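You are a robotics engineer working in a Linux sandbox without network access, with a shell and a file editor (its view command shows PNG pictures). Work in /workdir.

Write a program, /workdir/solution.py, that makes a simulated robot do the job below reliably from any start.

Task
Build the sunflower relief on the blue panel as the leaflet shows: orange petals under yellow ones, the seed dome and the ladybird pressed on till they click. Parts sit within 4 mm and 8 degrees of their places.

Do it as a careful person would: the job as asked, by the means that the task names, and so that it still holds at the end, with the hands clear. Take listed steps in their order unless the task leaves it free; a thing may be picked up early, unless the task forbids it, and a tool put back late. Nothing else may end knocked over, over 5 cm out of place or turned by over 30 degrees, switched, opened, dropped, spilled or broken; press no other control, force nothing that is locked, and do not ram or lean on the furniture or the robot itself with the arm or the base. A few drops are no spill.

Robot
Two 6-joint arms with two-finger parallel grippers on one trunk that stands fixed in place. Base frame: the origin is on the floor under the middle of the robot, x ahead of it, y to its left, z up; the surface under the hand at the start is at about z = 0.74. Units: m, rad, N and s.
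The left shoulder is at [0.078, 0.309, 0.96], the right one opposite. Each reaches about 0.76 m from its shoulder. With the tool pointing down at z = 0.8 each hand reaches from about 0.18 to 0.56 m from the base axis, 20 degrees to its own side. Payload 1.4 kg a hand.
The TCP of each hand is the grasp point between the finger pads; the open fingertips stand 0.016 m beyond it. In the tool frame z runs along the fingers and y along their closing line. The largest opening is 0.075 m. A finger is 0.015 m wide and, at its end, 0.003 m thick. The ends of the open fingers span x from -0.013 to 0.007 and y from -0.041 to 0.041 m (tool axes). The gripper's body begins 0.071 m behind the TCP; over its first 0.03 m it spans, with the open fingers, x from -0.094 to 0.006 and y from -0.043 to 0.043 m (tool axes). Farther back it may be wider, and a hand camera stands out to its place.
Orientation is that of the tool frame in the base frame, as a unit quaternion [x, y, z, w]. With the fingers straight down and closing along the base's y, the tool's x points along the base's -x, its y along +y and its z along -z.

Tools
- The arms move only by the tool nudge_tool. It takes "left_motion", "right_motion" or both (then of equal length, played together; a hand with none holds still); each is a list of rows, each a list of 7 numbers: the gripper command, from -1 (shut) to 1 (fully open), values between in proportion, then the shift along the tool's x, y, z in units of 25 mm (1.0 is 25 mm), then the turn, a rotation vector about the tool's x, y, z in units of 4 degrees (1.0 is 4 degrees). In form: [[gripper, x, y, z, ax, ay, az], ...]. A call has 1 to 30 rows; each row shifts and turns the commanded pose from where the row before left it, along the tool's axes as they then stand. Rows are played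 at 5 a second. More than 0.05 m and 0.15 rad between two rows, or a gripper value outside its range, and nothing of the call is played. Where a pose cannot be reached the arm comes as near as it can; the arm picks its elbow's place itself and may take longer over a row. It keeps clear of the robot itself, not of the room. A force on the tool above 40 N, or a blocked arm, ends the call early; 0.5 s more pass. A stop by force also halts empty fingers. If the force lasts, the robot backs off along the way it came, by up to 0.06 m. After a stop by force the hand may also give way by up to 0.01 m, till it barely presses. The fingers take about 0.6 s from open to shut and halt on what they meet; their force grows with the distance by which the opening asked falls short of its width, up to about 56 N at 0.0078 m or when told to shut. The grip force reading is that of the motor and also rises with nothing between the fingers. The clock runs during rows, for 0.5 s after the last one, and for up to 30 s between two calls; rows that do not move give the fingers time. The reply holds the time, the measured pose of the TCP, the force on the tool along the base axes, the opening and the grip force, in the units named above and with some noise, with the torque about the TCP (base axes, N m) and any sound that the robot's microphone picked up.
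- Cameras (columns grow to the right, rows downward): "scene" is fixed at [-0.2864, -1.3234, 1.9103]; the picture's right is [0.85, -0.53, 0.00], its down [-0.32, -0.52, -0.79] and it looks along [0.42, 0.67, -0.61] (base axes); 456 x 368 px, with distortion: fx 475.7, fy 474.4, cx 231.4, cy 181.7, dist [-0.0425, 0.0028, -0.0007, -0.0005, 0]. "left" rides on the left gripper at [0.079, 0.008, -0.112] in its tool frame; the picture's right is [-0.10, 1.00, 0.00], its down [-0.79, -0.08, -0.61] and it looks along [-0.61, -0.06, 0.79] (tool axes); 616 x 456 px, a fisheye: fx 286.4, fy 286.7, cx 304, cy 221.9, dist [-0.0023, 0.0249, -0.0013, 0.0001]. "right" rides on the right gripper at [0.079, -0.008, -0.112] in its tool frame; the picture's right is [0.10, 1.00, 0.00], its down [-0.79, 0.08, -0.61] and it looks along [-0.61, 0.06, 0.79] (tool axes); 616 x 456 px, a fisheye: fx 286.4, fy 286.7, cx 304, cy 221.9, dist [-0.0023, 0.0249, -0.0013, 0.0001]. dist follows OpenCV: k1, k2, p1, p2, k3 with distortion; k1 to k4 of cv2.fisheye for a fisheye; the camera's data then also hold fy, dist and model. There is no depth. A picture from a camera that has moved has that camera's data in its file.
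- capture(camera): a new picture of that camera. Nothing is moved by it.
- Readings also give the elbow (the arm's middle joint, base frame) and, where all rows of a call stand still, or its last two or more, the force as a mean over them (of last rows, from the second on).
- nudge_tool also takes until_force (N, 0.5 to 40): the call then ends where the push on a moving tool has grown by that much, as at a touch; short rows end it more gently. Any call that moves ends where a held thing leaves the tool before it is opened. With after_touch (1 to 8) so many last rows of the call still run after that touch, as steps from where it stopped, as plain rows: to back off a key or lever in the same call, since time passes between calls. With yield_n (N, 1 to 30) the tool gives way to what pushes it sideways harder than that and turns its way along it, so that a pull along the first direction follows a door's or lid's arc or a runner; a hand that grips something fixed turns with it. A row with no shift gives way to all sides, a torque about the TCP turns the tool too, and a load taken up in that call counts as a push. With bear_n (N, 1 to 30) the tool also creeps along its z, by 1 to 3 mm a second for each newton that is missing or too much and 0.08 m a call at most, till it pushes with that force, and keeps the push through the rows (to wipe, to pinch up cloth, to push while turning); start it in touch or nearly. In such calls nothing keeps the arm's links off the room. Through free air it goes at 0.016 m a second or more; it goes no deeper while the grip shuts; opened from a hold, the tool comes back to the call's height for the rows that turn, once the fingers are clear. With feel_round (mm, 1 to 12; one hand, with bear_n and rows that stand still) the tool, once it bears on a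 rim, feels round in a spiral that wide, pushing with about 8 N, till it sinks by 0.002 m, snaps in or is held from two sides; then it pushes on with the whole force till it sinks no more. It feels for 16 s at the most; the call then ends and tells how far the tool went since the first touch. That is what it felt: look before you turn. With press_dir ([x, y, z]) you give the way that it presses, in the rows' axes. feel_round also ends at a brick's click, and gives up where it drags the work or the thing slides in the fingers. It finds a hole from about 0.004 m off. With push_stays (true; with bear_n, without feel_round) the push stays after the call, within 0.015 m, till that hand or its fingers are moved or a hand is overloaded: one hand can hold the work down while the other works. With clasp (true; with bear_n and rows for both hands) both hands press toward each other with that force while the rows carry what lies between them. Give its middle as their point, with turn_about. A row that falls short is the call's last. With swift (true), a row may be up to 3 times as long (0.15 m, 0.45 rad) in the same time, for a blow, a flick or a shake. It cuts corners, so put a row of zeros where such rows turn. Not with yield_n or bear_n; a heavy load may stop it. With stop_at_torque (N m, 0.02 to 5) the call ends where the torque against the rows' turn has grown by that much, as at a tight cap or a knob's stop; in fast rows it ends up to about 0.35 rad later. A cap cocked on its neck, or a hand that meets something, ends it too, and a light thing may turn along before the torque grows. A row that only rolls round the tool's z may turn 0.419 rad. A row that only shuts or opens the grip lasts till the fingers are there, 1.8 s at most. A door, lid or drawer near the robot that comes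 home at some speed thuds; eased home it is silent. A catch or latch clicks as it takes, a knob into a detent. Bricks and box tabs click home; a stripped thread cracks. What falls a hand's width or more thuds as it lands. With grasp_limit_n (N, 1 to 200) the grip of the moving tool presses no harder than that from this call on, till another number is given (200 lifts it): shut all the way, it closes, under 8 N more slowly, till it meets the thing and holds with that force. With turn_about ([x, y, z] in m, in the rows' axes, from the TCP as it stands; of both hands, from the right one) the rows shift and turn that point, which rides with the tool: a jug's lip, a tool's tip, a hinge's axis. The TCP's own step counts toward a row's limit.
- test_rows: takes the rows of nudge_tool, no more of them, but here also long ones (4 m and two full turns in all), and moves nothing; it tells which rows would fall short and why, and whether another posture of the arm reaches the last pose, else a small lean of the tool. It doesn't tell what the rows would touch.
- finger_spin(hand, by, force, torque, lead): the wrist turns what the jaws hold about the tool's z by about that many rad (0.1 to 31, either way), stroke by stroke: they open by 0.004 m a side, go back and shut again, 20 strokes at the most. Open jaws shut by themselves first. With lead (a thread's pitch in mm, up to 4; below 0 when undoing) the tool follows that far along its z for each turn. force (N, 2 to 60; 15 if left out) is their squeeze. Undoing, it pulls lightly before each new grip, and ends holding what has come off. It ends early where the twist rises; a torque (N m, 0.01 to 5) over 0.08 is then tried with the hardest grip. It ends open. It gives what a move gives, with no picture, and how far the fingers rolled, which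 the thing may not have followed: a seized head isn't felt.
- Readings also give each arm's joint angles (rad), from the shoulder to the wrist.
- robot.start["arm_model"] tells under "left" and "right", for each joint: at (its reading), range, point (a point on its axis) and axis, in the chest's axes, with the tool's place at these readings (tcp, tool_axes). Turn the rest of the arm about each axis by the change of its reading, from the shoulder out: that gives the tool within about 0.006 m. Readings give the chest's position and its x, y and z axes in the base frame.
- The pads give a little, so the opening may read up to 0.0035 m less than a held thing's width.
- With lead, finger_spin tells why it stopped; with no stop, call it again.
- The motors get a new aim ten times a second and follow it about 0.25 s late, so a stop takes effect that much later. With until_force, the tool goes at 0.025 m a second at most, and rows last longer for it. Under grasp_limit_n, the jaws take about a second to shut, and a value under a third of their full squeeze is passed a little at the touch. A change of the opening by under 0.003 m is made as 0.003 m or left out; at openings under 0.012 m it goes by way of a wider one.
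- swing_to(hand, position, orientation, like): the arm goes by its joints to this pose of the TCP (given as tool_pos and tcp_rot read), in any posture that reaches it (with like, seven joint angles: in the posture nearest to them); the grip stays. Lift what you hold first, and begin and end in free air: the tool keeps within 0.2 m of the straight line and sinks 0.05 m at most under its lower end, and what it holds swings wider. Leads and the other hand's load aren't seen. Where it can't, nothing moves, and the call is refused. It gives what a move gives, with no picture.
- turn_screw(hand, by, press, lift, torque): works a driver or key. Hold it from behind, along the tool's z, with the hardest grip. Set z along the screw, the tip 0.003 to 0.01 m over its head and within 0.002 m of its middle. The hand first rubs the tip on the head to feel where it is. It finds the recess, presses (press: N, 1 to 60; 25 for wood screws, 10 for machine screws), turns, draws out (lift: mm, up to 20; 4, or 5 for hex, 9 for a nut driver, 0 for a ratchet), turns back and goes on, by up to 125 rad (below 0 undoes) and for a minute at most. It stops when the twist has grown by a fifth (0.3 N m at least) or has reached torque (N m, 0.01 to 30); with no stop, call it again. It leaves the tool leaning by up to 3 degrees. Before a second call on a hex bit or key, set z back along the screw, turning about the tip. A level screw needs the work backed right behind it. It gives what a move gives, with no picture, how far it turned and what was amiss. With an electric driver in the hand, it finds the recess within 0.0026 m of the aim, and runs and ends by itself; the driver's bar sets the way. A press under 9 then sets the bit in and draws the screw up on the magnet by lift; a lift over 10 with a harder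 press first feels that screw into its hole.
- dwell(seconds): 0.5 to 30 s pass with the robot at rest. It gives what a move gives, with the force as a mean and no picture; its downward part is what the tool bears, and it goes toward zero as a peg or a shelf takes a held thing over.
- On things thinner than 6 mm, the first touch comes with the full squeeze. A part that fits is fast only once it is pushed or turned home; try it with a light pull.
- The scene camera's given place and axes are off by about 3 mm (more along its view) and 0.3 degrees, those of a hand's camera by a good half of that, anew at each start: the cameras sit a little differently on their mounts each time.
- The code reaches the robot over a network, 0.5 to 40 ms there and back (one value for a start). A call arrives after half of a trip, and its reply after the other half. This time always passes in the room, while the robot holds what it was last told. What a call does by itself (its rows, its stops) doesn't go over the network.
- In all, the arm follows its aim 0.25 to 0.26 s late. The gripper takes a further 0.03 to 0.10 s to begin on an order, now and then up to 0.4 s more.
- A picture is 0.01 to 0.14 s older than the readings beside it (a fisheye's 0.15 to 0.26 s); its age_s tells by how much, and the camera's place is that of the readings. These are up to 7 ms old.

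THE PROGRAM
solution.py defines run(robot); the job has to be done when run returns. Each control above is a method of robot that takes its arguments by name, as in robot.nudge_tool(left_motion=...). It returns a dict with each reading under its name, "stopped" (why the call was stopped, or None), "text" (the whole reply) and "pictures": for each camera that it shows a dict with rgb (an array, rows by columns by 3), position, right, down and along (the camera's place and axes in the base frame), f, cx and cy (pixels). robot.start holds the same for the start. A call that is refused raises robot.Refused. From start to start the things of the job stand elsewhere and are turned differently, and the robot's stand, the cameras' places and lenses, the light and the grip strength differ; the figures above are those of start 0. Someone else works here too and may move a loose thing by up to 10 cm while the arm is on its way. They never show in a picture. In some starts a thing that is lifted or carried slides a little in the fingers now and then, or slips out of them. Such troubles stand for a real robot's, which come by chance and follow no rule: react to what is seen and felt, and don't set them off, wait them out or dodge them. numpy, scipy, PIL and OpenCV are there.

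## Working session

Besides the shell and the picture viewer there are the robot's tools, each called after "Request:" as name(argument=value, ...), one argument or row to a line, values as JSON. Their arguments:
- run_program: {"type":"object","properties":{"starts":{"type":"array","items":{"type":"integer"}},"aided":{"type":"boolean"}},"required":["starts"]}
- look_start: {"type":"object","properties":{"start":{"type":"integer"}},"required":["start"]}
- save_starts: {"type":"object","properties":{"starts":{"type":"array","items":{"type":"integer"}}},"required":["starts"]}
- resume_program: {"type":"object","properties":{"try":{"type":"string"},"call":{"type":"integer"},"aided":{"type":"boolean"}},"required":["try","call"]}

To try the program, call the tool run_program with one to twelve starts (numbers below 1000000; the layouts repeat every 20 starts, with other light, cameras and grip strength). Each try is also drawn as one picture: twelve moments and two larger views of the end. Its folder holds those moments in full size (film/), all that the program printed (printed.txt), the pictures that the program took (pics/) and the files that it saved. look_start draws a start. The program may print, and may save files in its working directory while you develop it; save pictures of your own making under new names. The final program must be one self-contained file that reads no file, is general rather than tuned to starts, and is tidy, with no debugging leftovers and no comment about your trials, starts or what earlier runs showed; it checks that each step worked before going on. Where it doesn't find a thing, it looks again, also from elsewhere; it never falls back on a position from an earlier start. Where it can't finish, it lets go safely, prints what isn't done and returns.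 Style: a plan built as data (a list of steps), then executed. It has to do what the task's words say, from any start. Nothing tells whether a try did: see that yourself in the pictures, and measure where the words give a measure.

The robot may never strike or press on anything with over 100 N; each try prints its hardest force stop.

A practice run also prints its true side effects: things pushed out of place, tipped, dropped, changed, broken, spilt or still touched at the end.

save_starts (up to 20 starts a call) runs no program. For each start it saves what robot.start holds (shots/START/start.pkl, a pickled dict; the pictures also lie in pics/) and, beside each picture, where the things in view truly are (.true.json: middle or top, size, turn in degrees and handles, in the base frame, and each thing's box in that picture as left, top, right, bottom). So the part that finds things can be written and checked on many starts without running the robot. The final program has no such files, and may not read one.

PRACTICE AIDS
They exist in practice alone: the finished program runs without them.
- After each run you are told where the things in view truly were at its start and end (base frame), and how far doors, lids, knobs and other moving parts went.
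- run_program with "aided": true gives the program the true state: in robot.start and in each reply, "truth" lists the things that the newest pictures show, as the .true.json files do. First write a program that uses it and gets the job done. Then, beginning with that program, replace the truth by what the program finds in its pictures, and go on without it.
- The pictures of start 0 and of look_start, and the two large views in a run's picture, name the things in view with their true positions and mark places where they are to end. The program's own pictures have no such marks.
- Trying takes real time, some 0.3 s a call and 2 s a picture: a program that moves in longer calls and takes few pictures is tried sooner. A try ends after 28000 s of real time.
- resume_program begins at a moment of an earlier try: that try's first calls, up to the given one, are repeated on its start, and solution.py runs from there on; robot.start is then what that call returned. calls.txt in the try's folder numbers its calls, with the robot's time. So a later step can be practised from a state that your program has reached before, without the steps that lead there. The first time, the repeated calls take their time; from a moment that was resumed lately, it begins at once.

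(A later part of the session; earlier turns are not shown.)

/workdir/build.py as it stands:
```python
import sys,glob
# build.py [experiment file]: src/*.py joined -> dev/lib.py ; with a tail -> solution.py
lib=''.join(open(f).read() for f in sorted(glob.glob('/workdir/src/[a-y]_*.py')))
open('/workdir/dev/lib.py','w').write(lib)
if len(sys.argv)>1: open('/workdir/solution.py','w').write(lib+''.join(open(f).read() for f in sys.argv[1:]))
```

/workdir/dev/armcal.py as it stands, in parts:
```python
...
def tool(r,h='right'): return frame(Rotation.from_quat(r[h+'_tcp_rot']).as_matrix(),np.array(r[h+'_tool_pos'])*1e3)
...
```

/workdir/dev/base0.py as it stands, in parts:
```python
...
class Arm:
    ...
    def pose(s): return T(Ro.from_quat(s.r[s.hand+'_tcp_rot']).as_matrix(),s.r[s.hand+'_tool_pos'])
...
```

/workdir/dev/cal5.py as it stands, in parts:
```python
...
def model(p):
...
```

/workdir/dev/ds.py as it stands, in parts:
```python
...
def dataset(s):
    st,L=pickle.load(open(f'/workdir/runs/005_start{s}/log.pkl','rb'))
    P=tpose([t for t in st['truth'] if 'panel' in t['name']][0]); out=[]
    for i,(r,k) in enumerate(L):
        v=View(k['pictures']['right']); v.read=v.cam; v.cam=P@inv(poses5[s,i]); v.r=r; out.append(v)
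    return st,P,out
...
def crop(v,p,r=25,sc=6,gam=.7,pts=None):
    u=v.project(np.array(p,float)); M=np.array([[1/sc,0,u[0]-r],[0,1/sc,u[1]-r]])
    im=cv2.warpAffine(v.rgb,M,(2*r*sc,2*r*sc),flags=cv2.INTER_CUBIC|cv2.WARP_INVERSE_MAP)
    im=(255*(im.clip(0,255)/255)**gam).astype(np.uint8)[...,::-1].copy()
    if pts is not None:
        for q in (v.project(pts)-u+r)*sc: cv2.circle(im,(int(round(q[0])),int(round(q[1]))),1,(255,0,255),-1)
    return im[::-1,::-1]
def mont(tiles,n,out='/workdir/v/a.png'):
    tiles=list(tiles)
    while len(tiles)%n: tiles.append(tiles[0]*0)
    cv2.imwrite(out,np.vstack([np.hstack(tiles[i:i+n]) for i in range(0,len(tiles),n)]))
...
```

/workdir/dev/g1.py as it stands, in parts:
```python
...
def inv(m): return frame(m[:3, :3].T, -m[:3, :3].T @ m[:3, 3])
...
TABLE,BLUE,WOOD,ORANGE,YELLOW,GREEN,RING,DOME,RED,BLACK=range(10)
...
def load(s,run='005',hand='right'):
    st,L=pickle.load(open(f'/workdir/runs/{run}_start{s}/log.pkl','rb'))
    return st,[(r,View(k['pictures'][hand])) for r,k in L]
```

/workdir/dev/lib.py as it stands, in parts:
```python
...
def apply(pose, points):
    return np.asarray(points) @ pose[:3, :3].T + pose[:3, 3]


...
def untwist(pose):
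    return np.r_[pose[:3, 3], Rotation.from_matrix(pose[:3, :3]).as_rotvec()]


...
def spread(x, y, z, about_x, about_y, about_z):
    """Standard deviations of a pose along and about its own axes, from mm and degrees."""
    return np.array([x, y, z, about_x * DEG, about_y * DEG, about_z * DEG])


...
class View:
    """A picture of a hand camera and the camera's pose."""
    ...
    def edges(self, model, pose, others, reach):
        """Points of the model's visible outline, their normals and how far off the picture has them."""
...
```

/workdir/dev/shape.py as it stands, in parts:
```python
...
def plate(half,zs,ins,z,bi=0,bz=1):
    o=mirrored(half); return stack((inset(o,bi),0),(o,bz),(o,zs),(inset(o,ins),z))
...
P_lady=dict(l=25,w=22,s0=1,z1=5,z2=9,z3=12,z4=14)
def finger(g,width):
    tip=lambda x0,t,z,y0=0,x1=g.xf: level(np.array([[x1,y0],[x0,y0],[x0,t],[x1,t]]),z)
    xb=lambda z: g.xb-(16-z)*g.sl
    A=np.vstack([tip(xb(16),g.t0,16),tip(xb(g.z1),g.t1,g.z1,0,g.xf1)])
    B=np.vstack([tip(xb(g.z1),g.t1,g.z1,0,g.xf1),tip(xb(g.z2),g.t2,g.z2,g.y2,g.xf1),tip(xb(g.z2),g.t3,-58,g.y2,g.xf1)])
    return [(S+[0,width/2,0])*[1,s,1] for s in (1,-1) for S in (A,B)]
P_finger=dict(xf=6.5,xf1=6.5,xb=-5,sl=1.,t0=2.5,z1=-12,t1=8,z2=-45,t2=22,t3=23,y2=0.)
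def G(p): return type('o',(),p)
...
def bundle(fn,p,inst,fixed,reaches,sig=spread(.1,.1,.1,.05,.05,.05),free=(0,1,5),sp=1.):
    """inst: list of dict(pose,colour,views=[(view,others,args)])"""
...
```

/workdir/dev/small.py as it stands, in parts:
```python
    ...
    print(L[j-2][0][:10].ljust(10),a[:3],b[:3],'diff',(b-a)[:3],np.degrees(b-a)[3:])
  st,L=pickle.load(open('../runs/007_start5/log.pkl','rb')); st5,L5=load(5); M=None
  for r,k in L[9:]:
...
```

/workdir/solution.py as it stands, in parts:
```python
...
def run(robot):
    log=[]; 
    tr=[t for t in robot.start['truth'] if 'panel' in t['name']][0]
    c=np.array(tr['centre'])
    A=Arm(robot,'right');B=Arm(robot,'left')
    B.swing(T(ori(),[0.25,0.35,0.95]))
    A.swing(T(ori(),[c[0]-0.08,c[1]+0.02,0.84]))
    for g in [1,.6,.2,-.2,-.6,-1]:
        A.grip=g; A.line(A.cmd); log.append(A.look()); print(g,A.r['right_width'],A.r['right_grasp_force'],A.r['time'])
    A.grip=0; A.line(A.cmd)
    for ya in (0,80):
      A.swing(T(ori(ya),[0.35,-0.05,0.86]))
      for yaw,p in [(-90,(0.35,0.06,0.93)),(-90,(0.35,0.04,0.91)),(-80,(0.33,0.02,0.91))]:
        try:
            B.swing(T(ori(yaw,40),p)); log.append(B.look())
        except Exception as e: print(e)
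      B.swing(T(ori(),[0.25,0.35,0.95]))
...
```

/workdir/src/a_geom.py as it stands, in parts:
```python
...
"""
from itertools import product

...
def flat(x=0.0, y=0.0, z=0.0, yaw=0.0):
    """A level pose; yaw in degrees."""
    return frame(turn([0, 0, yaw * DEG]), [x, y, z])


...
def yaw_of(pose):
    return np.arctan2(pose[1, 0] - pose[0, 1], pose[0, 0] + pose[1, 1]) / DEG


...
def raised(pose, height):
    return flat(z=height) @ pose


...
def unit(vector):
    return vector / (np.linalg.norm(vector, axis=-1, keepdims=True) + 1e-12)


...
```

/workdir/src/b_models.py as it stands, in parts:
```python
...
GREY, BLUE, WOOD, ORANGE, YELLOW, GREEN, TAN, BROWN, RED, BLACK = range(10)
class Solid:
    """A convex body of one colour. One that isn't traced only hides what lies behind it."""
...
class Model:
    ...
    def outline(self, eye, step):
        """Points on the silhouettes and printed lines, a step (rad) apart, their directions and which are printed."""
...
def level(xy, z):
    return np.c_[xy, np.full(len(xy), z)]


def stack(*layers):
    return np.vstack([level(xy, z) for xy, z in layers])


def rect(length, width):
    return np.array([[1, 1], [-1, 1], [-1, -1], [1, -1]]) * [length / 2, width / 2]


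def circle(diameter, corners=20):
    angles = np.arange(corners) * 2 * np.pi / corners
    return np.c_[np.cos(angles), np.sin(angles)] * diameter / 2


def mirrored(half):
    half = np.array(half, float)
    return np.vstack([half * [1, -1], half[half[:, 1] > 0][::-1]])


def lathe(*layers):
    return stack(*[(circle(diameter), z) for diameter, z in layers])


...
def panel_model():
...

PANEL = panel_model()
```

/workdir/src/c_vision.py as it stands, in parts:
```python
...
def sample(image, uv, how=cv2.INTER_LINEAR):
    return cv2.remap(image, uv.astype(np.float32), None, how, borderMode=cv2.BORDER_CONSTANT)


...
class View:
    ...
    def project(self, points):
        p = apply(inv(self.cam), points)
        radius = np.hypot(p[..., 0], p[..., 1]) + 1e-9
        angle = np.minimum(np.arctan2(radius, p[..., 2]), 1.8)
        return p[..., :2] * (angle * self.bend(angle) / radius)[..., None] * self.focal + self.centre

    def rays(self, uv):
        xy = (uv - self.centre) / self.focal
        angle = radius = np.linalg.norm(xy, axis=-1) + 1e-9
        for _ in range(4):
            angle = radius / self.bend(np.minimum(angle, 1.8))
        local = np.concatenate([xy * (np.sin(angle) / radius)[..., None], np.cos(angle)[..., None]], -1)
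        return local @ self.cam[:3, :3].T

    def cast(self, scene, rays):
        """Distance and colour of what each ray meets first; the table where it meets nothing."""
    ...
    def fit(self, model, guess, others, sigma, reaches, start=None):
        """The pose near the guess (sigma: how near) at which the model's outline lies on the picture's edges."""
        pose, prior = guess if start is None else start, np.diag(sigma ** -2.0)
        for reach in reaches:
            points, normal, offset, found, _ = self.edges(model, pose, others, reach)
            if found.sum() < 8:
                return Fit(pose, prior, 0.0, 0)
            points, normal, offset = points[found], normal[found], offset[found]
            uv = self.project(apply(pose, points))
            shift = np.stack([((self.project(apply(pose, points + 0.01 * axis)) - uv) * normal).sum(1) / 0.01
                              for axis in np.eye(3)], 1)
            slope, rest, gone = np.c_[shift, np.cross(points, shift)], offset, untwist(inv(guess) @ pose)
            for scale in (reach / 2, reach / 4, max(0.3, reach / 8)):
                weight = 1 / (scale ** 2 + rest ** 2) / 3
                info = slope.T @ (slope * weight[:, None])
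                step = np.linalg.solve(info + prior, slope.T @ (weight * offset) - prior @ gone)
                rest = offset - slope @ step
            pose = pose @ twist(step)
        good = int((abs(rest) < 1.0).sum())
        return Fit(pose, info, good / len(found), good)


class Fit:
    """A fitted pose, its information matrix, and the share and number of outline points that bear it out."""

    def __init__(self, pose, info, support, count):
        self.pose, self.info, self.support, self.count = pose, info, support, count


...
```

View /workdir/v/a.png

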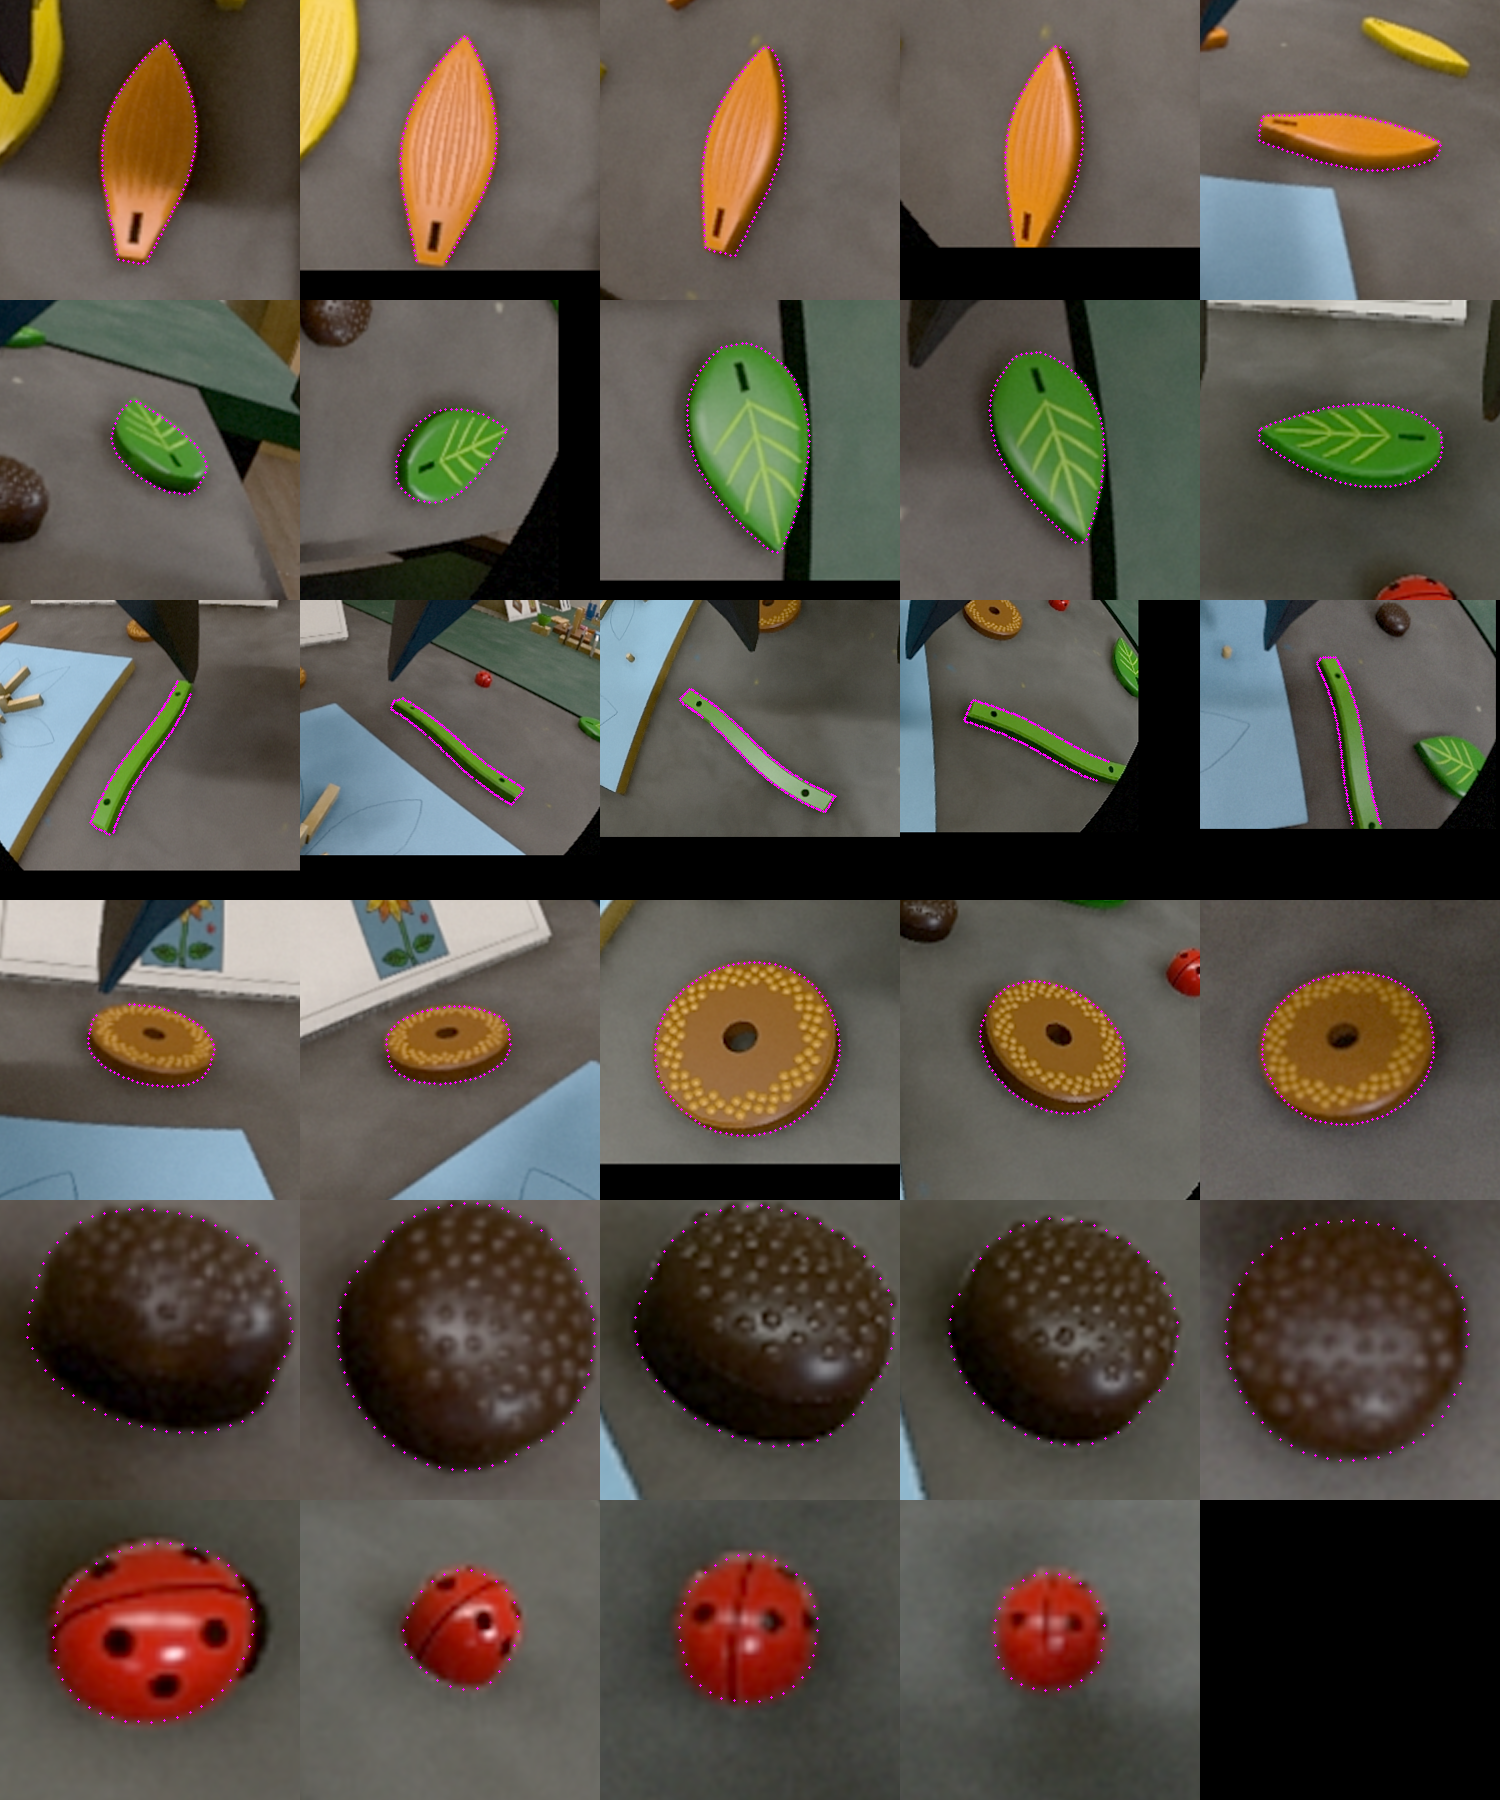

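```bash
cd /workdir/dev; cat > t3.py <<'E'
from shape import *
from armcal import tool
st,L=pickle.load(open('../runs/007_start5/log.pkl','rb')); _,P,V5=dataset(5)
def bodymask(v): v.free[288:,100:500]=0
vs=[]
for r,k in L[:6]:
    v=View(k['pictures']['right']); bodymask(v); T=tool(r); w=r['right_width']*1e3
    F=Model([Solid(s,BLACK) for s in finger(G(P_finger),w)])
    g=V5[5].read@inv(V5[5].cam)@P
    f=v.fit(PANEL,g,[(F,T)],spread(10,10,10,3,3,3),[15,10,6,4,2,2]); print(f.support,f.count)
    v.cam=inv(T)@v.cam; vs.append((v,[(PANEL,inv(T)@f.pose)],(w,)))
print(vs[0][0].cam)
inst=[dict(pose=np.eye(4),colour=BLACK,views=vs)]
for s in [5,6,8,16]:
    _,P,V=dataset(s); q=[]
    for v in V[::6]:
        T=tool(v.r); bodymask(v); Pt=inv(T)@v.read@inv(v.cam)@P; v.cam=inv(T)@v.read; q.append((v,[(PANEL,Pt)],(v.r['right_width']*1e3,)))
    if s==5: vs+=q
    else: inst.append(dict(pose=np.eye(4),colour=BLACK,views=q))
bundle(finger,P_finger,inst,['xf'],[10,8,6,4,4,3,3,2,2,2,2,2],sig=spread(.02,.02,.02,.02,.02,.02),free=(0,1,2,3,4,5),sp=1.)
for I in inst: print(untwist(I['pose'])*[1,1,1,57,57,57])
T=[]
for v,o,a in [vs[i] for i in (0,2,3,5)]:
    M=Model([Solid(s,BLACK) for s in finger(G(P_finger),*a)]); X=apply(inst[0]['pose'],v.edges(M,inst[0]['pose'],o,2)[0])
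    T.append(crop(v,[0,0,0],160,3,pts=X)[200:650])
mont(T,2)
E
time python t3.py
```

```text
0.9119086460032626 559
0.9163822525597269 537
0.9199255121042831 494
0.9294117647058824 474
0.9278557114228457 463
0.943359375 483
[[   0.1    -0.79   -0.61   79.18]
 [   1.      0.08    0.06   -8.07]
 [  -0.     -0.61    0.79 -113.18]
 [   0.      0.      0.      1.  ]]
10 34 [  2.87   0.9  172.29] 0.73
8 34 [  0.66   0.9  173.68] 1.16
6 34 [  0.55   0.9  175.21] 0.67
4 34 [  0.53   0.9  175.18] 0.43
4 34 [  0.53   0.9  174.41] 0.38
3 34 [  0.51   0.9  174.44] 0.29
3 34 [  0.51   0.9  175.09] 0.14
2 34 [  0.49   0.9  174.65] 0.14
2 34 [  0.5    0.9  174.29] 0.1
2 34 [  0.49   0.9  173.82] 0.07
2 34 [  0.5    0.9  173.94] 0.05
2 34 [  0.5    0.89 174.  ] 0.04
{'xf': 6.5, 'xf1': 6.76, 'xb': -5.48, 'sl': 0.76, 't0': 2.67, 'z1': -10.59, 't1': 7.4, 'z2': -48.36, 't2': 23.53, 't3': 23.81, 'y2': 2.35}
  sd [0.26 0.2  0.01 0.07 0.25 0.11 0.19 0.12 0.12 0.23]
[ 0.36 -1.52 -1.14  0.    0.57 -0.09]
[-1.45 -1.12 -0.09  0.56  0.47  0.62]
[ 2.04 -0.82 -0.05  0.65  0.68  0.27]
[ 4.41  1.09 -5.58  0.67  0.49  0.45]
real	0m6.361s
user	0m5.735s
sys	0m0.778s
```

View /workdir/v/a.png

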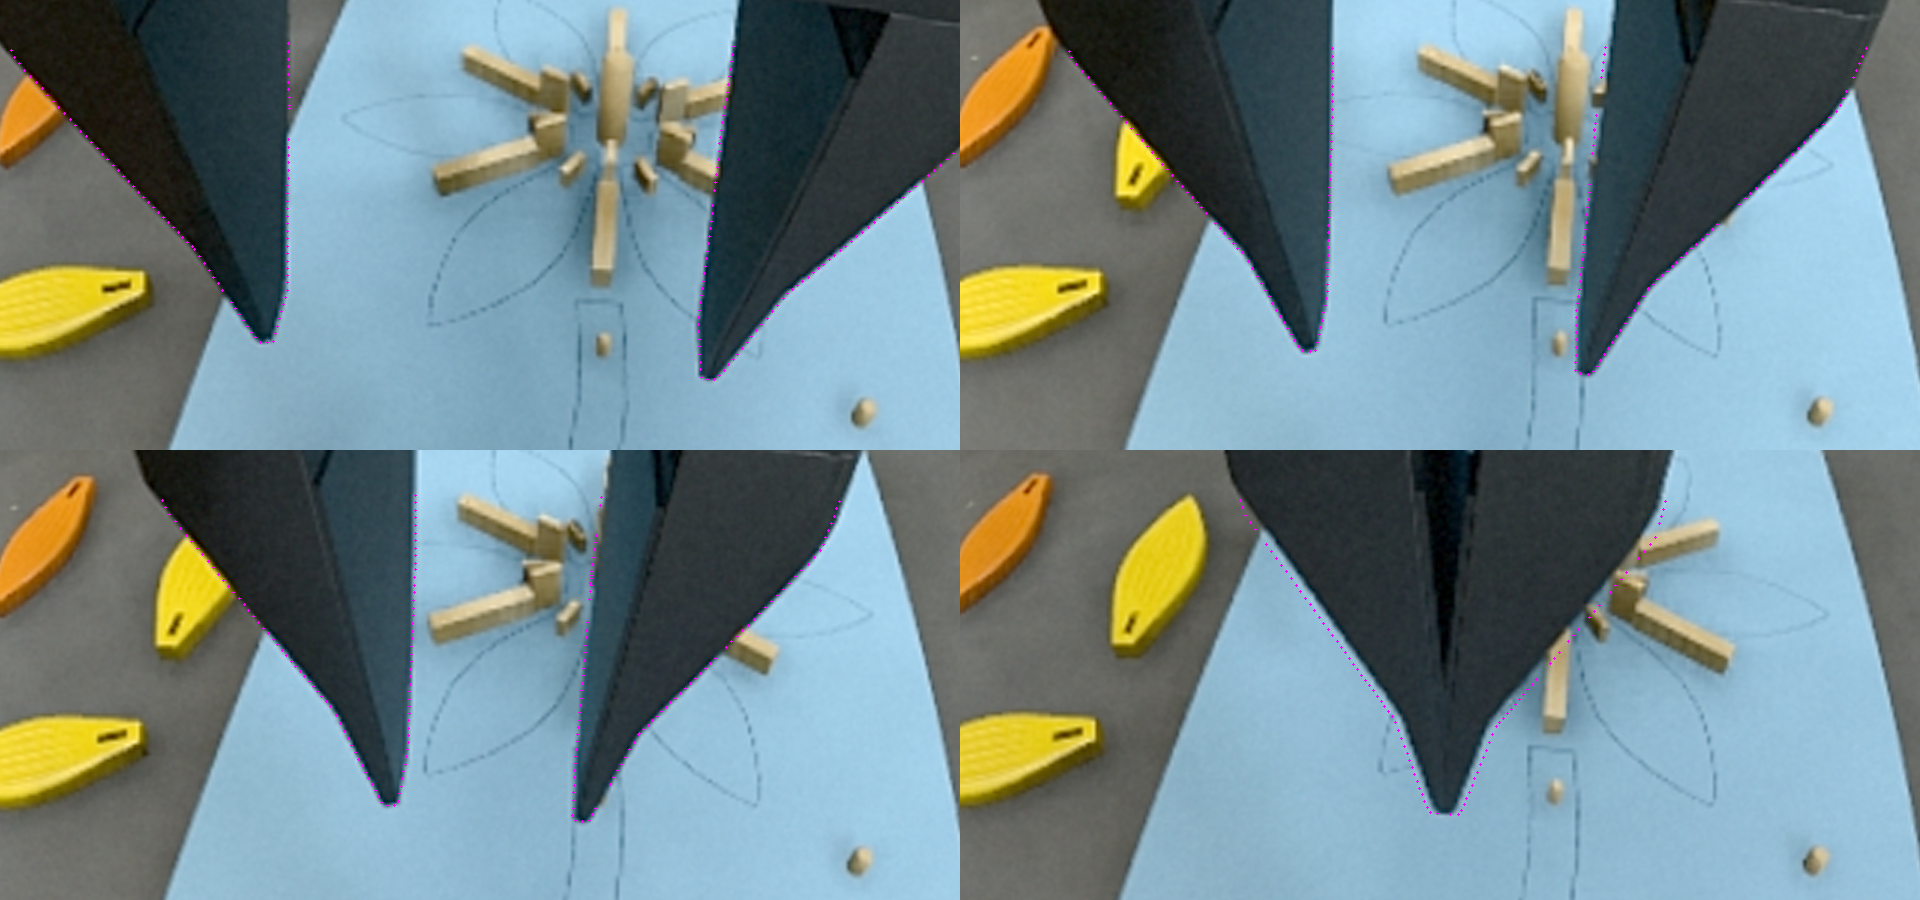

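```bash
cd /workdir/dev; python - <<'E'
s=open('t3.py').read()
s=s.replace("st,L=pickle","""def finger(g,width):
    sec=lambda x1,x0,y1,y0,t,z: level(np.array([[x1,y1],[x0,y0],[x0,t],[x1,t]]),z)
    a=sec(g.xf,g.xb,0,g.y0,g.t0,16); b=sec(g.xf,g.xb1,0,g.y1,g.t1,g.z1); c=sec(g.xf,g.xb2,g.y2,g.y2,g.t2,g.z2); d=sec(g.xf,g.xb2-10,g.y2,g.y2,g.t3,-58)
    return [(S+[0,width/2+g.dw,0])*[1,s,1] for s in (1,-1) for S in (np.vstack([a,b]),np.vstack([b,c,d]))]
P_finger=dict(xf=6.5,xb=-5.5,xb1=-26,xb2=-56,t0=2.6,z1=-10.6,t1=7.4,z2=-48.4,t2=23.5,t3=23.8,y0=0,y1=.3,y2=2.3,dw=0)
st,L=pickle""",1).replace("L[:6]","L[:5]").replace("free=(0,1,2,3,4,5)","free=(0,1,2)").replace("(0,2,3,5)","(0,2,3,4)").replace("['xf']","['xf','y0']").replace("spread(.02,.02,.02,.02,.02,.02)","spread(.03,.03,.03,.1,.1,.1)").replace("sp=1.","sp=2.")
open('t3.py','w').write(s)
E
python t3.py; python armcal.py | grep ' off ' | grep -v sag
```

```text
0.9129032258064517 566
0.9132653061224489 537
0.9200743494423792 495
0.9281553398058252 478
0.9318637274549099 465
[[   0.1    -0.79   -0.61   79.18]
 [   1.      0.08    0.06   -8.07]
 [  -0.     -0.61    0.79 -113.18]
 [   0.      0.      0.      1.  ]]
10 33 [  2.53   0.89 172.91] 1.27
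8 33 [  0.54   0.9  175.64] 1.61
6 33 [  0.44   0.9  176.03] 0.97
4 33 [  0.4    0.89 174.58] 0.41
4 33 [  0.4    0.9  175.09] 0.28
3 33 [  0.36   0.9  176.24] 0.13
3 33 [  0.36   0.9  176.42] 0.13
2 33 [  0.34   0.9  175.52] 0.21
2 33 [  0.34   0.89 175.36] 0.17
2 33 [  0.34   0.89 174.91] 0.16
2 33 [  0.34   0.89 175.03] 0.15
2 33 [  0.34   0.89 175.06] 0.16
{'xf': 6.5, 'xb': -5.98, 'xb1': -30.53, 'xb2': -57.43, 't0': 2.76, 'z1': -10.51, 't1': 7.47, 'z2': -48.36, 't2': 23.21, 't3': 23.41, 'y0': 0.0, 'y1': 1.07, 'y2': 3.7, 'dw': 0.01}
  sd [0.21 0.41 1.91 0.07 0.2  0.08 0.19 0.08 0.09 0.1  0.48 0.06]
[ 0.37 -1.44 -1.04  0.    0.    0.  ]
[-1.5  -1.31  0.09  0.    0.    0.  ]
[ 1.95 -0.81  0.13  0.    0.    0.  ]
[ 4.4   0.96 -5.55  0.    0.    0.  ]
16 off [1.04 0.66 0.74] [0.22 0.2  0.23] | off [-0.55  0.41  0.03  2.82  0.01 -2.12] mount [-1.2   1.87  5.37] [0.13 0.11 0.07] | []
8 off [0.78 0.83 0.72] [0.26 0.2  0.24] | off [-0.32  0.01  0.57 -1.21 -0.83 -0.79] mount [-0.    3.26 -0.76] [-0.13  0.18  0.12] | []
5 off [0.53 0.59 0.51] [0.2  0.15 0.16] | off [-0.29 -0.15  0.58 -1.24 -1.27 -1.73] mount [ 1.01  1.77 -1.34] [ 0.03  0.03 -0.07] | []
6 off [1.05 0.67 0.77] [0.24 0.2  0.23] | off [-1.67  0.1   0.61  2.08 -0.62  3.98] mount [ 1.32  1.12 -2.98] [-0.05  0.23  0.19] | []
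```

```bash
cd /workdir/src; python - <<'E'
s=open('b_models.py').read()
s=s.replace("PANEL = panel_model()\n\n\n","""def plate(half, bevel):
    \"\"\"A flat part from half of its outline, with its upper and lower edges broken.\"\"\"
    rim = mirrored(half)
    before, after = (unit(d)[:, ::-1] * [-1, 1] for d in (rim - np.roll(rim, 1, 0), np.roll(rim, -1, 0) - rim))
    inner = rim + bevel * (before + after) / (1 + (before * after).sum(1))[:, None]
    return stack((inner, 0), (rim, 1), (rim, 7.6), (inner, 8.35))


def stem_pieces():
    t = np.linspace(0, 1, 13)
    middle, side = np.c_[131.2 * (t - 0.5), 2.9 * np.sin(2 * np.pi * t)], [0, 6.2]
    quads = [np.array([a - side, b - side, b + side, a + side]) for a, b in zip(middle, middle[1:])]
    return [stack((quad, 0), (quad, 8.2)) for quad in quads]


def finger_pieces(width):
    \"\"\"Both fingers in the tool's frame, at this opening.\"\"\"
    tip, knee, heel, root = (level([(6.5, inner), (back, inner), (back, outer), (6.5, outer)], z)
                             for z, back, inner, outer in ((16, -6, 0, 2.76), (-10.5, -30.5, 0.6, 7.47),
                                                           (-48.4, -57.4, 3.7, 23.2), (-58, -67, 3.7, 23.4)))
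    return [(np.vstack(layers) + [0, width / 2, 0]) * [1, side, 1]
            for side in (1, -1) for layers in ((tip, knee), (knee, heel, root))]


def hand_model(width):
    body = [stack((rect(100, 150) - [42, 0], -57.5), (rect(100, 150) - [42, 0], -75)),
            stack((rect(104, 110) - [42, 0], -75), (rect(104, 110) - [42, 0], -170))]
    return Model([Solid(points, BLACK) for points in finger_pieces(width)]
                 + [Solid(points, BLACK, traced=False) for points in body])


class Kind:
    \"\"\"A kind of thing: its model (lying on its base at z = 0), its hues (degrees) and least saturation,
    and the turn (degrees) that leaves it looking the same, 0 if it is round.\"\"\"

    def __init__(self, name, model, hues, saturation, symmetry, slot=None):
        self.name, self.model, self.hues, self.saturation, self.symmetry = name, model, hues, saturation, symmetry
        self.slot = slot
        self.points = np.vstack([solid.points for solid in model.solids])
        self.radius = np.linalg.norm(self.points[:, :2], axis=1).max()
        self.height = self.points[:, 2].max()

    def footprint(self, yaw, size, grid):
        \"\"\"The thing from above, on a square of so many cells from its middle to its edge.\"\"\"
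        mask = np.zeros((2 * size + 1, 2 * size + 1), np.uint8)
        for solid in self.model.solids:
            cells = apply(flat(yaw=yaw), solid.points)[:, :2] / grid + size
            cv2.fillConvexPoly(mask, cv2.convexHull((cells * 16).round().astype(np.int32)), 1, shift=4)
        return mask


def coloured(colour, *pieces):
    return Model([Solid(points, colour) for points in pieces])


PETAL_SHAPE = plate(((-40, 4.24), (-27, 8.74), (-14, 13.18), (-7, 14.69), (0, 15.41), (7, 15), (14, 13.55),
                     (21, 11.12), (28, 8.01), (35, 4.11), (40.06, 0)), 0.75)
LEAF_SHAPE = plate(((-36.5, 4.56), (-34, 8.68), (-30, 13.21), (-25, 16.95), (-19, 19.54), (-12, 20.7), (-5, 20.85),
                    (2, 19.53), (10, 16.81), (20, 11.78), (29, 5.94), (36.67, 0)), 1.0)
RING_SHAPE = stack((circle(57.2, 32), 0), (circle(57.2, 32), 7.5), (circle(55, 32), 8.15))
DOME_SHAPE = lathe((33.6, 0), (34, 8.3), (30.6, 11.95), (23.8, 14.25), (11.9, 16.5))
LADYBIRD_SHAPE = lathe((0.94, 0), (1, 5.7), (0.9, 9.7), (0.7, 12.6), (0.35, 14.7)) * [25.1, 21.9, 1]

PANEL = Kind('panel', panel_model(), (180, 240), 0.15, 360)
STEM = Kind('stem', coloured(GREEN, *stem_pieces()), (65, 125), 0.2, 180)
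LEAF = Kind('leaf', coloured(GREEN, LEAF_SHAPE), (60, 125), 0.25, 360, slot=-24.56)
ORANGE_PETAL = Kind('orange petal', coloured(ORANGE, PETAL_SHAPE), (8, 36), 0.4, 360, slot=-30.0)
YELLOW_PETAL = Kind('yellow petal', coloured(YELLOW, PETAL_SHAPE), (38, 64), 0.4, 360, slot=-30.0)
RING = Kind('seed ring', coloured(TAN, RING_SHAPE), (12, 52), 0.4, 0)
DOME = Kind('seed dome', coloured(BROWN, DOME_SHAPE), (-25, 38), 0.3, 0)
LADYBIRD = Kind('ladybird', coloured(RED, LADYBIRD_SHAPE), (-20, 14), 0.5, 360)
PARTS = (STEM, LEAF, ORANGE_PETAL, YELLOW_PETAL, RING, DOME, LADYBIRD)


""")
open('b_models.py','w').write(s)
s=open('c_vision.py').read()
s=s.replace("""class Fit:""","""    def colours_at(self, points, scene):
        \"\"\"The picture's colours at these points, and whether nothing of the scene stands before them.\"\"\"
        uv, to = self.project(points), points - self.cam[:3, 3]
        distance = np.linalg.norm(to, axis=-1)
        depth = self.cast(scene, unit(to).reshape(-1, 3))[0].reshape(distance.shape)
        return sample(self.rgb, uv), (sample(self.free, uv, cv2.INTER_NEAREST) > 0) & (depth > distance - 3)

    def slot_depth(self, kind, pose, others):
        \"\"\"How much darker the part is where its slot belongs than beside it; None if that place is hidden.\"\"\"
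        x, y = np.meshgrid(np.linspace(-3, 3, 5), np.linspace(-3.5, 3.5, 15))
        rgb, clear = self.colours_at(apply(pose, np.stack([x + kind.slot, y, 0 * x + 8.3], -1)), others)
        light = np.log(rgb.sum(-1).mean(1) + 10)
        dips = np.minimum(light[:-8], light[8:]) - light[4:-4]
        return dips.max() if clear.all() else None

    def guesses(self, kind, plan):
        \"\"\"Level poses at which the kind's footprint covers a patch of its colour in the plan view.\"\"\"
        hue = (plan.hue - kind.hues[0]) % 360 < kind.hues[1] - kind.hues[0]
        own = (hue & (plan.saturation > kind.saturation) & plan.clear).astype(np.uint8)
        own = cv2.morphologyEx(own, cv2.MORPH_CLOSE, np.ones((3, 3), np.uint8))
        size = int(kind.radius / plan.grid) + 6
        votes = np.pad(np.where(own > 0, 1.0, -1.0 * plan.clear), 2 * size).astype(np.float32)
        area = kind.footprint(0, size, plan.grid).sum()
        yaws = np.arange(0, max(kind.symmetry, 1), min(300 / kind.radius, 30))
        for x, y, w, h, cells in cv2.connectedComponentsWithStats(own)[2][1:]:
            if not 0.3 * area < cells < 7 * area:
                continue
            patch = votes[y:y + h + 4 * size, x:x + w + 4 * size]
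            scores = np.stack([cv2.matchTemplate(patch, stencil(kind, yaw, size, plan.grid), cv2.TM_CCORR)
                               for yaw in yaws])
            for _ in range(int(cells / area + 0.8)):
                turned, row, col = np.unravel_index(scores.argmax(), scores.shape)
                if scores[turned, row, col] < 0.45:
                    break
                yield flat(*(plan.corner + plan.grid * np.array([x + col - size, y + row - size])), 0, yaws[turned])
                near = np.hypot(*(np.indices(scores.shape[1:]) - np.array([row, col])[:, None, None]))
                scores[:, near < np.sqrt(area) / 2] = 0


class PlanView:
    \"\"\"A picture laid out on a level plane, as hue and saturation.\"\"\"

    def __init__(self, view, scene, height, grid):
        self.grid, self.corner = grid, view.cam[:2, 3] - 450
        x, y = np.meshgrid(*(np.arange(0, 900, grid) + start for start in self.corner))
        points = np.stack([x, y, np.full(x.shape, height)], -1)
        to = points - view.cam[:3, 3]
        rgb = sample(view.rgb, view.project(points))
        clear = view.colours_at(points[::2, ::2], scene)[1].astype(np.uint8)
        clear = cv2.erode(cv2.resize(clear, x.shape[::-1], interpolation=cv2.INTER_NEAREST), np.ones((3, 3), np.uint8))
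        self.clear = (clear > 0) & (unit(to)[..., 2] < -0.33)
        self.hue, self.saturation, _ = cv2.split(cv2.cvtColor(cv2.GaussianBlur(rgb, (3, 3), 0) + 2, cv2.COLOR_RGB2HSV))


@lru_cache(None)
def stencil(kind, yaw, size, grid):
    \"\"\"Weights that ask for the kind's colour on its footprint and for another one around it.\"\"\"
    inside = kind.footprint(yaw, size, grid)
    around = cv2.dilate(inside, np.ones((9, 9), np.uint8)) - cv2.dilate(inside, np.ones((3, 3), np.uint8))
    return (0.6 * inside / inside.sum() - 0.4 * around / around.sum()).astype(np.float32)


class Fit:""").replace("        return Fit(pose, info, good / len(found), good)\n\n\n","        return Fit(pose, info, good / len(found), good)\n\n")
open('c_vision.py','w').write(s)
s=open('a_geom.py').read()
s=s.replace("from itertools","from functools import lru_cache\nfrom itertools")
open('a_geom.py','w').write(s)
E
cd ..; python build.py; cd dev; cat > t4.py <<'E'
from ds import *
from armcal import tool
st=pickle.load(open('../shots/3/start.pkl','rb')); p=st['pictures']['right']; print({k:v for k,v in p.items() if k!='rgb'}, st['right_tool_pos'],st['right_tcp_rot'],st['right_joint angles'])
T=[]
for s,i in [(16,3),(8,9),(5,20),(6,30)]:
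    st,P,V=dataset(s); v=V[i]; Tl=v.cam@inv(v.read)@tool(v.r); H=[(hand_model(75),Tl)]
    t=time.time(); plan=PlanView(v,H,745,2.); t1=time.time()
    im=v.rgb.clip(0,255).astype(np.uint8)[...,::-1].copy()
    for k in PARTS:
        for g in v.guesses(k,plan):
            f=v.fit(k.model,raised(g,740),H+[(PANEL.model,P)],spread(6,6,1,.5,.5,15),[6,4,2,2])
            print(s,k.name,g[:2,3],f.pose[:3,3],round(yaw_of(f.pose)),round(f.support,2),f.count,v.slot_depth(k,f.pose,H) if k.slot else '')
            for q in v.project(apply(f.pose,k.model.outline(apply(inv(f.pose),v.cam[:3,3]),.01)[0])): cv2.circle(im,(int(q[0]+.5),int(q[1]+.5)),0,(255,0,255) if f.support>.7 else (255,255,255))
    t2=time.time(); pl=PlanView(v,H,752,4.); print([(g[:2,3],yaw_of(g)) for g in v.guesses(PANEL,pl)],P[:2,3],yaw_of(P)); print('time',t1-t,t2-t1,time.time()-t2)
    uv=np.stack(np.meshgrid(np.arange(616.),np.arange(456.)),-1); c=v.cast(H,v.rays(uv).reshape(-1,3))[1].reshape(456,616); im[c==BLACK,2]+=50
    T.append(im)
mont(T,2)
E
python t4.py
```

```text
{'position': array([ 0.2 , -0.44,  1.07]), 'right': array([-0.1 ,  1.  , -0.01]), 'down': array([0.79, 0.08, 0.61]), 'along': array([ 0.6 ,  0.05, -0.8 ]), 'f': 286.4, 'cx': 304.0, 'cy': 221.9, 'fy': 286.7, 'dist': array([-0.  ,  0.02, -0.  ,  0.  ]), 'model': 'fisheye', 'age_s': 0.159} [0.2798, -0.4336, 0.953] [0.0, 1.0, -0.006, -0.003] [-0.463, 0.096, 0.0, 1.834, 1.213, 1.585, -0.461]
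16 stem [ 512.97 -593.82] [ 516.11 -595.88  740.23] 3 0.45 27 
16 stem [ 512.97 -593.82] [ 516.11 -595.88  740.23] 3 0.45 27 
16 leaf [ 678.97 -605.82] [ 681.02 -607.47  740.16] 153 0.0 0 -0.027911663
16 leaf [ 282.97 -569.82] [ 290.53 -569.06  739.99] 29 0.36 17 0.23507309
16 leaf [ 306.97 -573.82] [ 304.71 -574.26  739.82] -22 0.43 20 0.06607103
16 leaf [ 188.97 -497.82] [ 189.36 -489.86  739.45] -84 0.45 22 0.18780279
16 leaf [ 692.97 -617.82] [ 692.89 -618.94  740.04] -54 0.0 0 -0.0010495186
16 leaf [ 262.97 -583.82] [ 271.35 -581.7   739.73] -170 0.24 11 0.022954464
16 leaf [ 680.97 -669.82] [ 680.97 -669.82  740.  ] 0 0.0 0 -0.0046572685
16 leaf [ 190.97 -483.82] [ 190.49 -482.89  739.7 ] -78 0.88 45 1.2493565
16 leaf [ 188.97 -459.82] [ 188.37 -469.5   739.92] 95 0.42 22 0.12997198
16 leaf [ 182.97 -479.82] [ 190.04 -483.56  739.67] -81 0.75 38 1.2218215
16 orange petal [272.97 -67.82] [272.55 -67.35 739.93] 1 0.87 58 0.7945967
16 orange petal [250.97 -65.82] [253.2  -63.48 739.99] 159 0.23 15 0.035164356
16 orange petal [228.97  60.18] [228.6   56.26 739.76] 8 0.87 45 0.46368408
16 orange petal [312.97 124.18] [316.05 118.   739.72] 168 0.85 39 0.23574162
16 orange petal [410.97 134.18] [409.75 133.68 739.86] -111 0.72 21 0.009237766
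16 orange petal [400.97 114.18] [408.78 130.13 740.74] -108 0.69 20 0.018863201
16 orange petal [408.97 130.18] [409.63 132.83 740.08] -110 0.61 17 0.016458988
16 orange petal [228.97  60.18] [228.6   56.26 739.76] 8 0.87 45 0.46368408
16 yellow petal [292.97 -13.82] [293.25 -14.56 739.68] 179 0.65 39 0.46530437
16 yellow petal [314.97 -13.82] [316.44  -8.41 740.12] 26 0.0 0 0.012541294
16 yellow petal [216.97 176.18] [215.35 183.4  740.2 ] 127 0.57 13 0.015775204
16 yellow petal [322.97 178.18] [324.33 184.49 740.22] 172 0.56 23 0.11773825
16 yellow petal [344.97 178.18] [337.48 181.99 740.14] -17 0.39 16 0.00014591217
16 seed ring [136.97 -41.82] [133.26 -41.64 740.05] -3 0.0 0 
16 seed ring [110.97  74.18] [110.4   72.8  739.96] -1 0.15 5 
16 seed ring [290.97 -11.82] [289.39  -0.67 740.31] -1 0.0 0 
16 seed ring [290.97 -11.82] [289.39  -0.67 740.31] -1 0.0 0 
16 seed ring [308.97 118.18] [308.01 110.35 739.69] -1 0.2 8 
16 seed ring [412.97 138.18] [412.11 137.41 739.97] 4 0.09 3 
16 seed ring [308.97 120.18] [307.4  119.43 739.91] 0 0.07 3 
16 seed ring [218.97 172.18] [211.44 169.62 739.89] -5 0.23 7 
16 seed ring [308.97 120.18] [307.4  119.43 739.91] 0 0.07 3 
16 seed dome [ 448.97 -543.82] [ 454.68 -541.36  739.96] -2 0.3 8 
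16 seed dome [ 254.97 -399.82] [ 255.46 -399.81  740.4 ] -1 1.0 41 
16 seed dome [290.97 -67.82] [287.8  -66.35 739.88] 10 0.17 7 
16 seed dome [250.97 -67.82] [249.34 -65.64 740.01] 2 0.12 5 
16 seed dome [266.97 -67.82] [269.84 -67.65 739.8 ] -2 0.21 8 
16 seed dome [202.97  52.18] [205.95  52.96 739.95] -2 0.2 6 
16 seed dome [252.97  60.18] [249.23  62.69 740.05] 3 0.23 7 
16 seed dome [232.97  64.18] [232.64  57.32 739.68] -8 0.33 10 
16 seed dome [414.97 148.18] [414.55 143.63 739.71] 6 0.35 8 
16 seed dome [404.97 120.18] [405.95 124.66 740.23] 2 0.21 5 
16 seed dome [402.97 104.18] [407.94 109.36 740.27] 1 0.2 5 
16 seed dome [340.97 112.18] [338.82 114.07 740.  ] 1 0.23 6 
16 seed dome [292.97 124.18] [295.14 120.77 739.81] 5 0.19 5 
16 seed dome [252.97  64.18] [249.16  64.29 739.95] -6 0.34 10 
16 seed dome [310.97 128.18] [308.93 120.7  739.65] -4 0.31 8 
16 seed dome [292.97 130.18] [296.15 128.85 739.91] -3 0.36 9 
16 ladybird [ 448.97 -543.82] [ 448.11 -542.85  739.71] -56 1.0 19 
16 ladybird [ 442.97 -533.82] [ 447.63 -542.22  740.12] -72 1.0 19 
16 ladybird [110.97 -55.82] [110.97 -55.82 740.  ] -97 0.0 0 
16 ladybird [ 94.97 -59.82] [ 94.97 -59.82 740.  ] 24 0.0 0 
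[(array([ 336.97, -237.82]), np.float64(179.9377054835125))] [ 334. -234.] 0.0
time 0.03798198699951172 0.6257932186126709 0.344954252243042
8 leaf [ 495.48 -377.31] [ 498.15 -372.31  739.63] 92 0.92 44 0.83406734
8 leaf [ 497.48 -353.31] [ 497.45 -370.03  740.32] 90 0.65 33 0.6941948
8 orange petal [ 383.48 -305.31] [ 382.49 -307.55  740.02] 111 0.14 9 0.011885166
8 orange petal [ 405.48 -301.31] [ 404.27 -298.29  739.91] 116 0.21 14 -0.000166893
8 orange petal [ 403.48 -301.31] [ 404.04 -298.86  739.82] 114 0.17 11 -0.007218361
8 orange petal [473.48 106.69] [464.53 111.24 739.77] -3 0.94 48 0.5358949
8 orange petal [451.48 106.69] [462.14 110.81 740.16] 178 0.9 46 0.010754108
8 orange petal [617.48 182.69] [625.74 187.57 740.53] 28 0.73 11 0.0008330345
8 orange petal [617.48 182.69] [625.74 187.57 740.53] 28 0.73 11 0.0008330345
8 yellow petal [349.48  26.69] [349.53  26.33 738.96] 0 0.97 74 0.7667594
8 yellow petal [327.48  24.69] [330.9   28.73 740.12] 159 0.33 26 0.0052571297
8 yellow petal [511.48  28.69] [523.38  27.54 740.08] -179 0.67 18 None
8 yellow petal [511.48 212.69] [506.06 206.04 739.23] 16 0.82 28 0.007252693
8 yellow petal [493.48 192.69] [500.63 201.69 740.43] -163 0.72 26 0.29849434
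8 yellow petal [509.48 212.69] [505.98 205.9  739.27] 16 0.82 28 0.007627964
8 seed ring [ 393.48 -303.31] [ 392.7  -302.32  740.11] 1 0.84 63 
8 seed ring [349.48  24.69] [351.2   17.49 739.88] -1 0.12 6 
8 seed ring [465.48 110.69] [465.18 113.76 740.12] 0 0.09 4 
8 seed ring [579.48 110.69] [582.38 103.14 739.69] -2 0.17 4 
8 seed ring [611.48 182.69] [612.37 193.96 740.61] 1 0.4 10 
8 seed ring [493.48 198.69] [498.14 195.22 739.91] 1 0.19 7 
8 seed ring [517.48 208.69] [514.84 204.09 739.54] 4 0.11 4 
8 seed dome [ 423.48 -401.31] [ 429.25 -399.11  739.96] -3 0.29 10 
8 seed dome [ 379.48 -293.31] [ 382.93 -294.9   740.08] 5 0.22 11 
8 seed dome [ 395.48 -287.31] [ 395.97 -289.99  740.12] -3 0.24 12 
8 seed dome [ 407.48 -301.31] [ 403.25 -297.99  739.79] 4 0.3 14 
8 seed dome [ 401.48 -317.31] [ 397.83 -309.45  739.84] -7 0.26 12 
8 seed dome [ 469.48 -267.31] [ 469.8  -266.77  740.05] 3 0.91 39 
8 seed dome [437.48 110.69] [442.22 116.03 740.28] 0 0.29 9 
8 seed dome [489.48 112.69] [484.1  113.14 739.88] -3 0.17 5 
8 seed dome [469.48 118.69] [466.18 111.86 739.57] 0 0.29 9 
8 seed dome [461.48 102.69] [462.28 106.43 739.99] 1 0.26 8 
8 seed dome [567.48 108.69] [571.61 108.81 740.21] -5 0.32 7 
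8 seed dome [581.48 116.69] [577.53 117.58 739.8 ] -1 0.43 10 
8 seed dome [603.48 172.69] [611.49 173.44 740.4 ] -3 0.5 8 
8 seed dome [621.48 186.69] [620.96 183.69 739.81] 4 0.5 7 
8 ladybird [ 423.48 -401.31] [ 422.57 -399.64  739.69] -60 0.96 23 
8 ladybird [ 417.48 -391.31] [ 422.19 -398.96  740.14] 116 0.92 22 
[(array([ 361.48, -121.31]), np.float64(0.0))] [ 364. -119.] -1.0
time 0.02795553207397461 0.48745298385620117 0.2222919464111328
5 stem [ 267.32 -381.25] [ 267.03 -381.73  739.69] 174 0.77 72 
5 stem [ 245.32 -379.25] [ 250.24 -380.48  739.68] 174 0.38 34 
5 orange petal [843.32 -65.25] [842.88 -63.53 739.98] -141 0.23 5 0.10181475
5 orange petal [843.32 -65.25] [842.88 -63.53 739.98] -141 0.23 5 0.10181475
5 orange petal [861.32 -53.25] [856.48 -54.94 739.75] -162 0.35 6 None
5 orange petal [843.32 -65.25] [842.88 -63.53 739.98] -141 0.23 5 0.10181475
5 yellow petal [ 775.32 -237.25] [ 775.64 -233.37  740.02] 45 0.14 6 0.006099701
5 yellow petal [ 775.32 -237.25] [ 775.64 -233.37  740.02] 45 0.14 6 0.006099701
5 yellow petal [ 775.32 -237.25] [ 775.64 -233.37  740.02] 45 0.14 6 0.006099701
5 yellow petal [839.32 -35.25] [840.32 -38.35 739.97] -131 0.25 6 -0.030866623
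5 yellow petal [ 815.32 -119.25] [ 815.32 -119.25  740.  ] 119 0.0 0 None
5 yellow petal [799.32 -57.25] [799.32 -57.25 740.  ] -159 0.0 0 -0.018696785
5 yellow petal [777.32 -65.25] [776.46 -66.22 739.95] 68 0.0 0 -0.041556835
5 yellow petal [861.32 130.75] [858.13 127.69 739.72] -169 0.38 9 -0.015942574
5 seed ring [ 673.32 -333.25] [ 673.89 -335.61  740.13] -6 0.15 8 
5 seed ring [ 765.32 -119.25] [ 766.68 -119.49  740.15] -4 0.23 9 
5 seed ring [755.32 -95.25] [756.64 -94.05 740.13] -1 0.1 4 
5 seed ring [799.32 -49.25] [795.48 -45.85 739.99] 2 0.22 8 
5 seed ring [861.32 140.75] [861.77 141.87 739.99] 1 0.36 9 
5 seed dome [ 779.32 -139.25] [ 774.08 -137.49  739.8 ] 0 0.04 1 
5 seed dome [751.32 -77.25] [750.54 -81.88 739.84] -3 0.19 5 
5 seed dome [809.32 -33.25] [810.04 -34.83 740.01] 1 0.22 5 
5 seed dome [829.32 -81.25] [833.21 -75.37 740.29] -1 0.48 10 
5 seed dome [849.32 -63.25] [847.12 -60.7  740.03] -1 0.39 7 
5 seed dome [ 779.32 -141.25] [ 770.53 -138.49  739.7 ] 1 0.19 5 
5 seed dome [751.32 -77.25] [750.54 -81.88 739.84] -3 0.19 5 
5 seed dome [809.32 -33.25] [810.04 -34.83 740.01] 1 0.22 5 
5 seed dome [823.32 112.75] [833.45 113.16 740.44] 2 0.58 11 
[(array([ 387.32, -235.25]), np.float64(-1.7029899582689605))] [ 389. -234.] -1.0
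time 0.026987552642822266 0.36730480194091797 0.36751747131347656
6 stem [ 252.28 -327.74] [ 251.29 -328.46  739.93] 2 0.91 50 
6 orange petal [-143.72 -451.74] [-143.72 -451.74  740.  ] 82 0.0 0 -0.038319588
6 orange petal [-157.72 -481.74] [-157.72 -481.74  740.  ] -99 0.0 0 0.014516115
6 seed ring [-149.72 -447.74] [-149.72 -447.74  740.  ] 0 0.0 0 
6 seed ring [-143.72 -475.74] [-143.72 -475.74  740.  ] 0 0.0 0 
6 seed dome [-135.72 -435.74] [-135.72 -435.74  740.  ] 0 0.0 0 
6 seed dome [-153.72 -501.74] [-153.72 -501.74  740.  ] 0 0.0 0 
6 seed dome [ 274.28 -309.74] [ 274.15 -301.9   739.85] -2 0.17 5 
[(array([ 346.28, -183.74]), np.float64(-172.1702898900177)), (array([ 362.28, -175.74]), np.float64(3.1568018505879385))] [ 362. -175.] 2.0
time 0.030194520950317383 0.11266970634460449 0.3909416198730469
```

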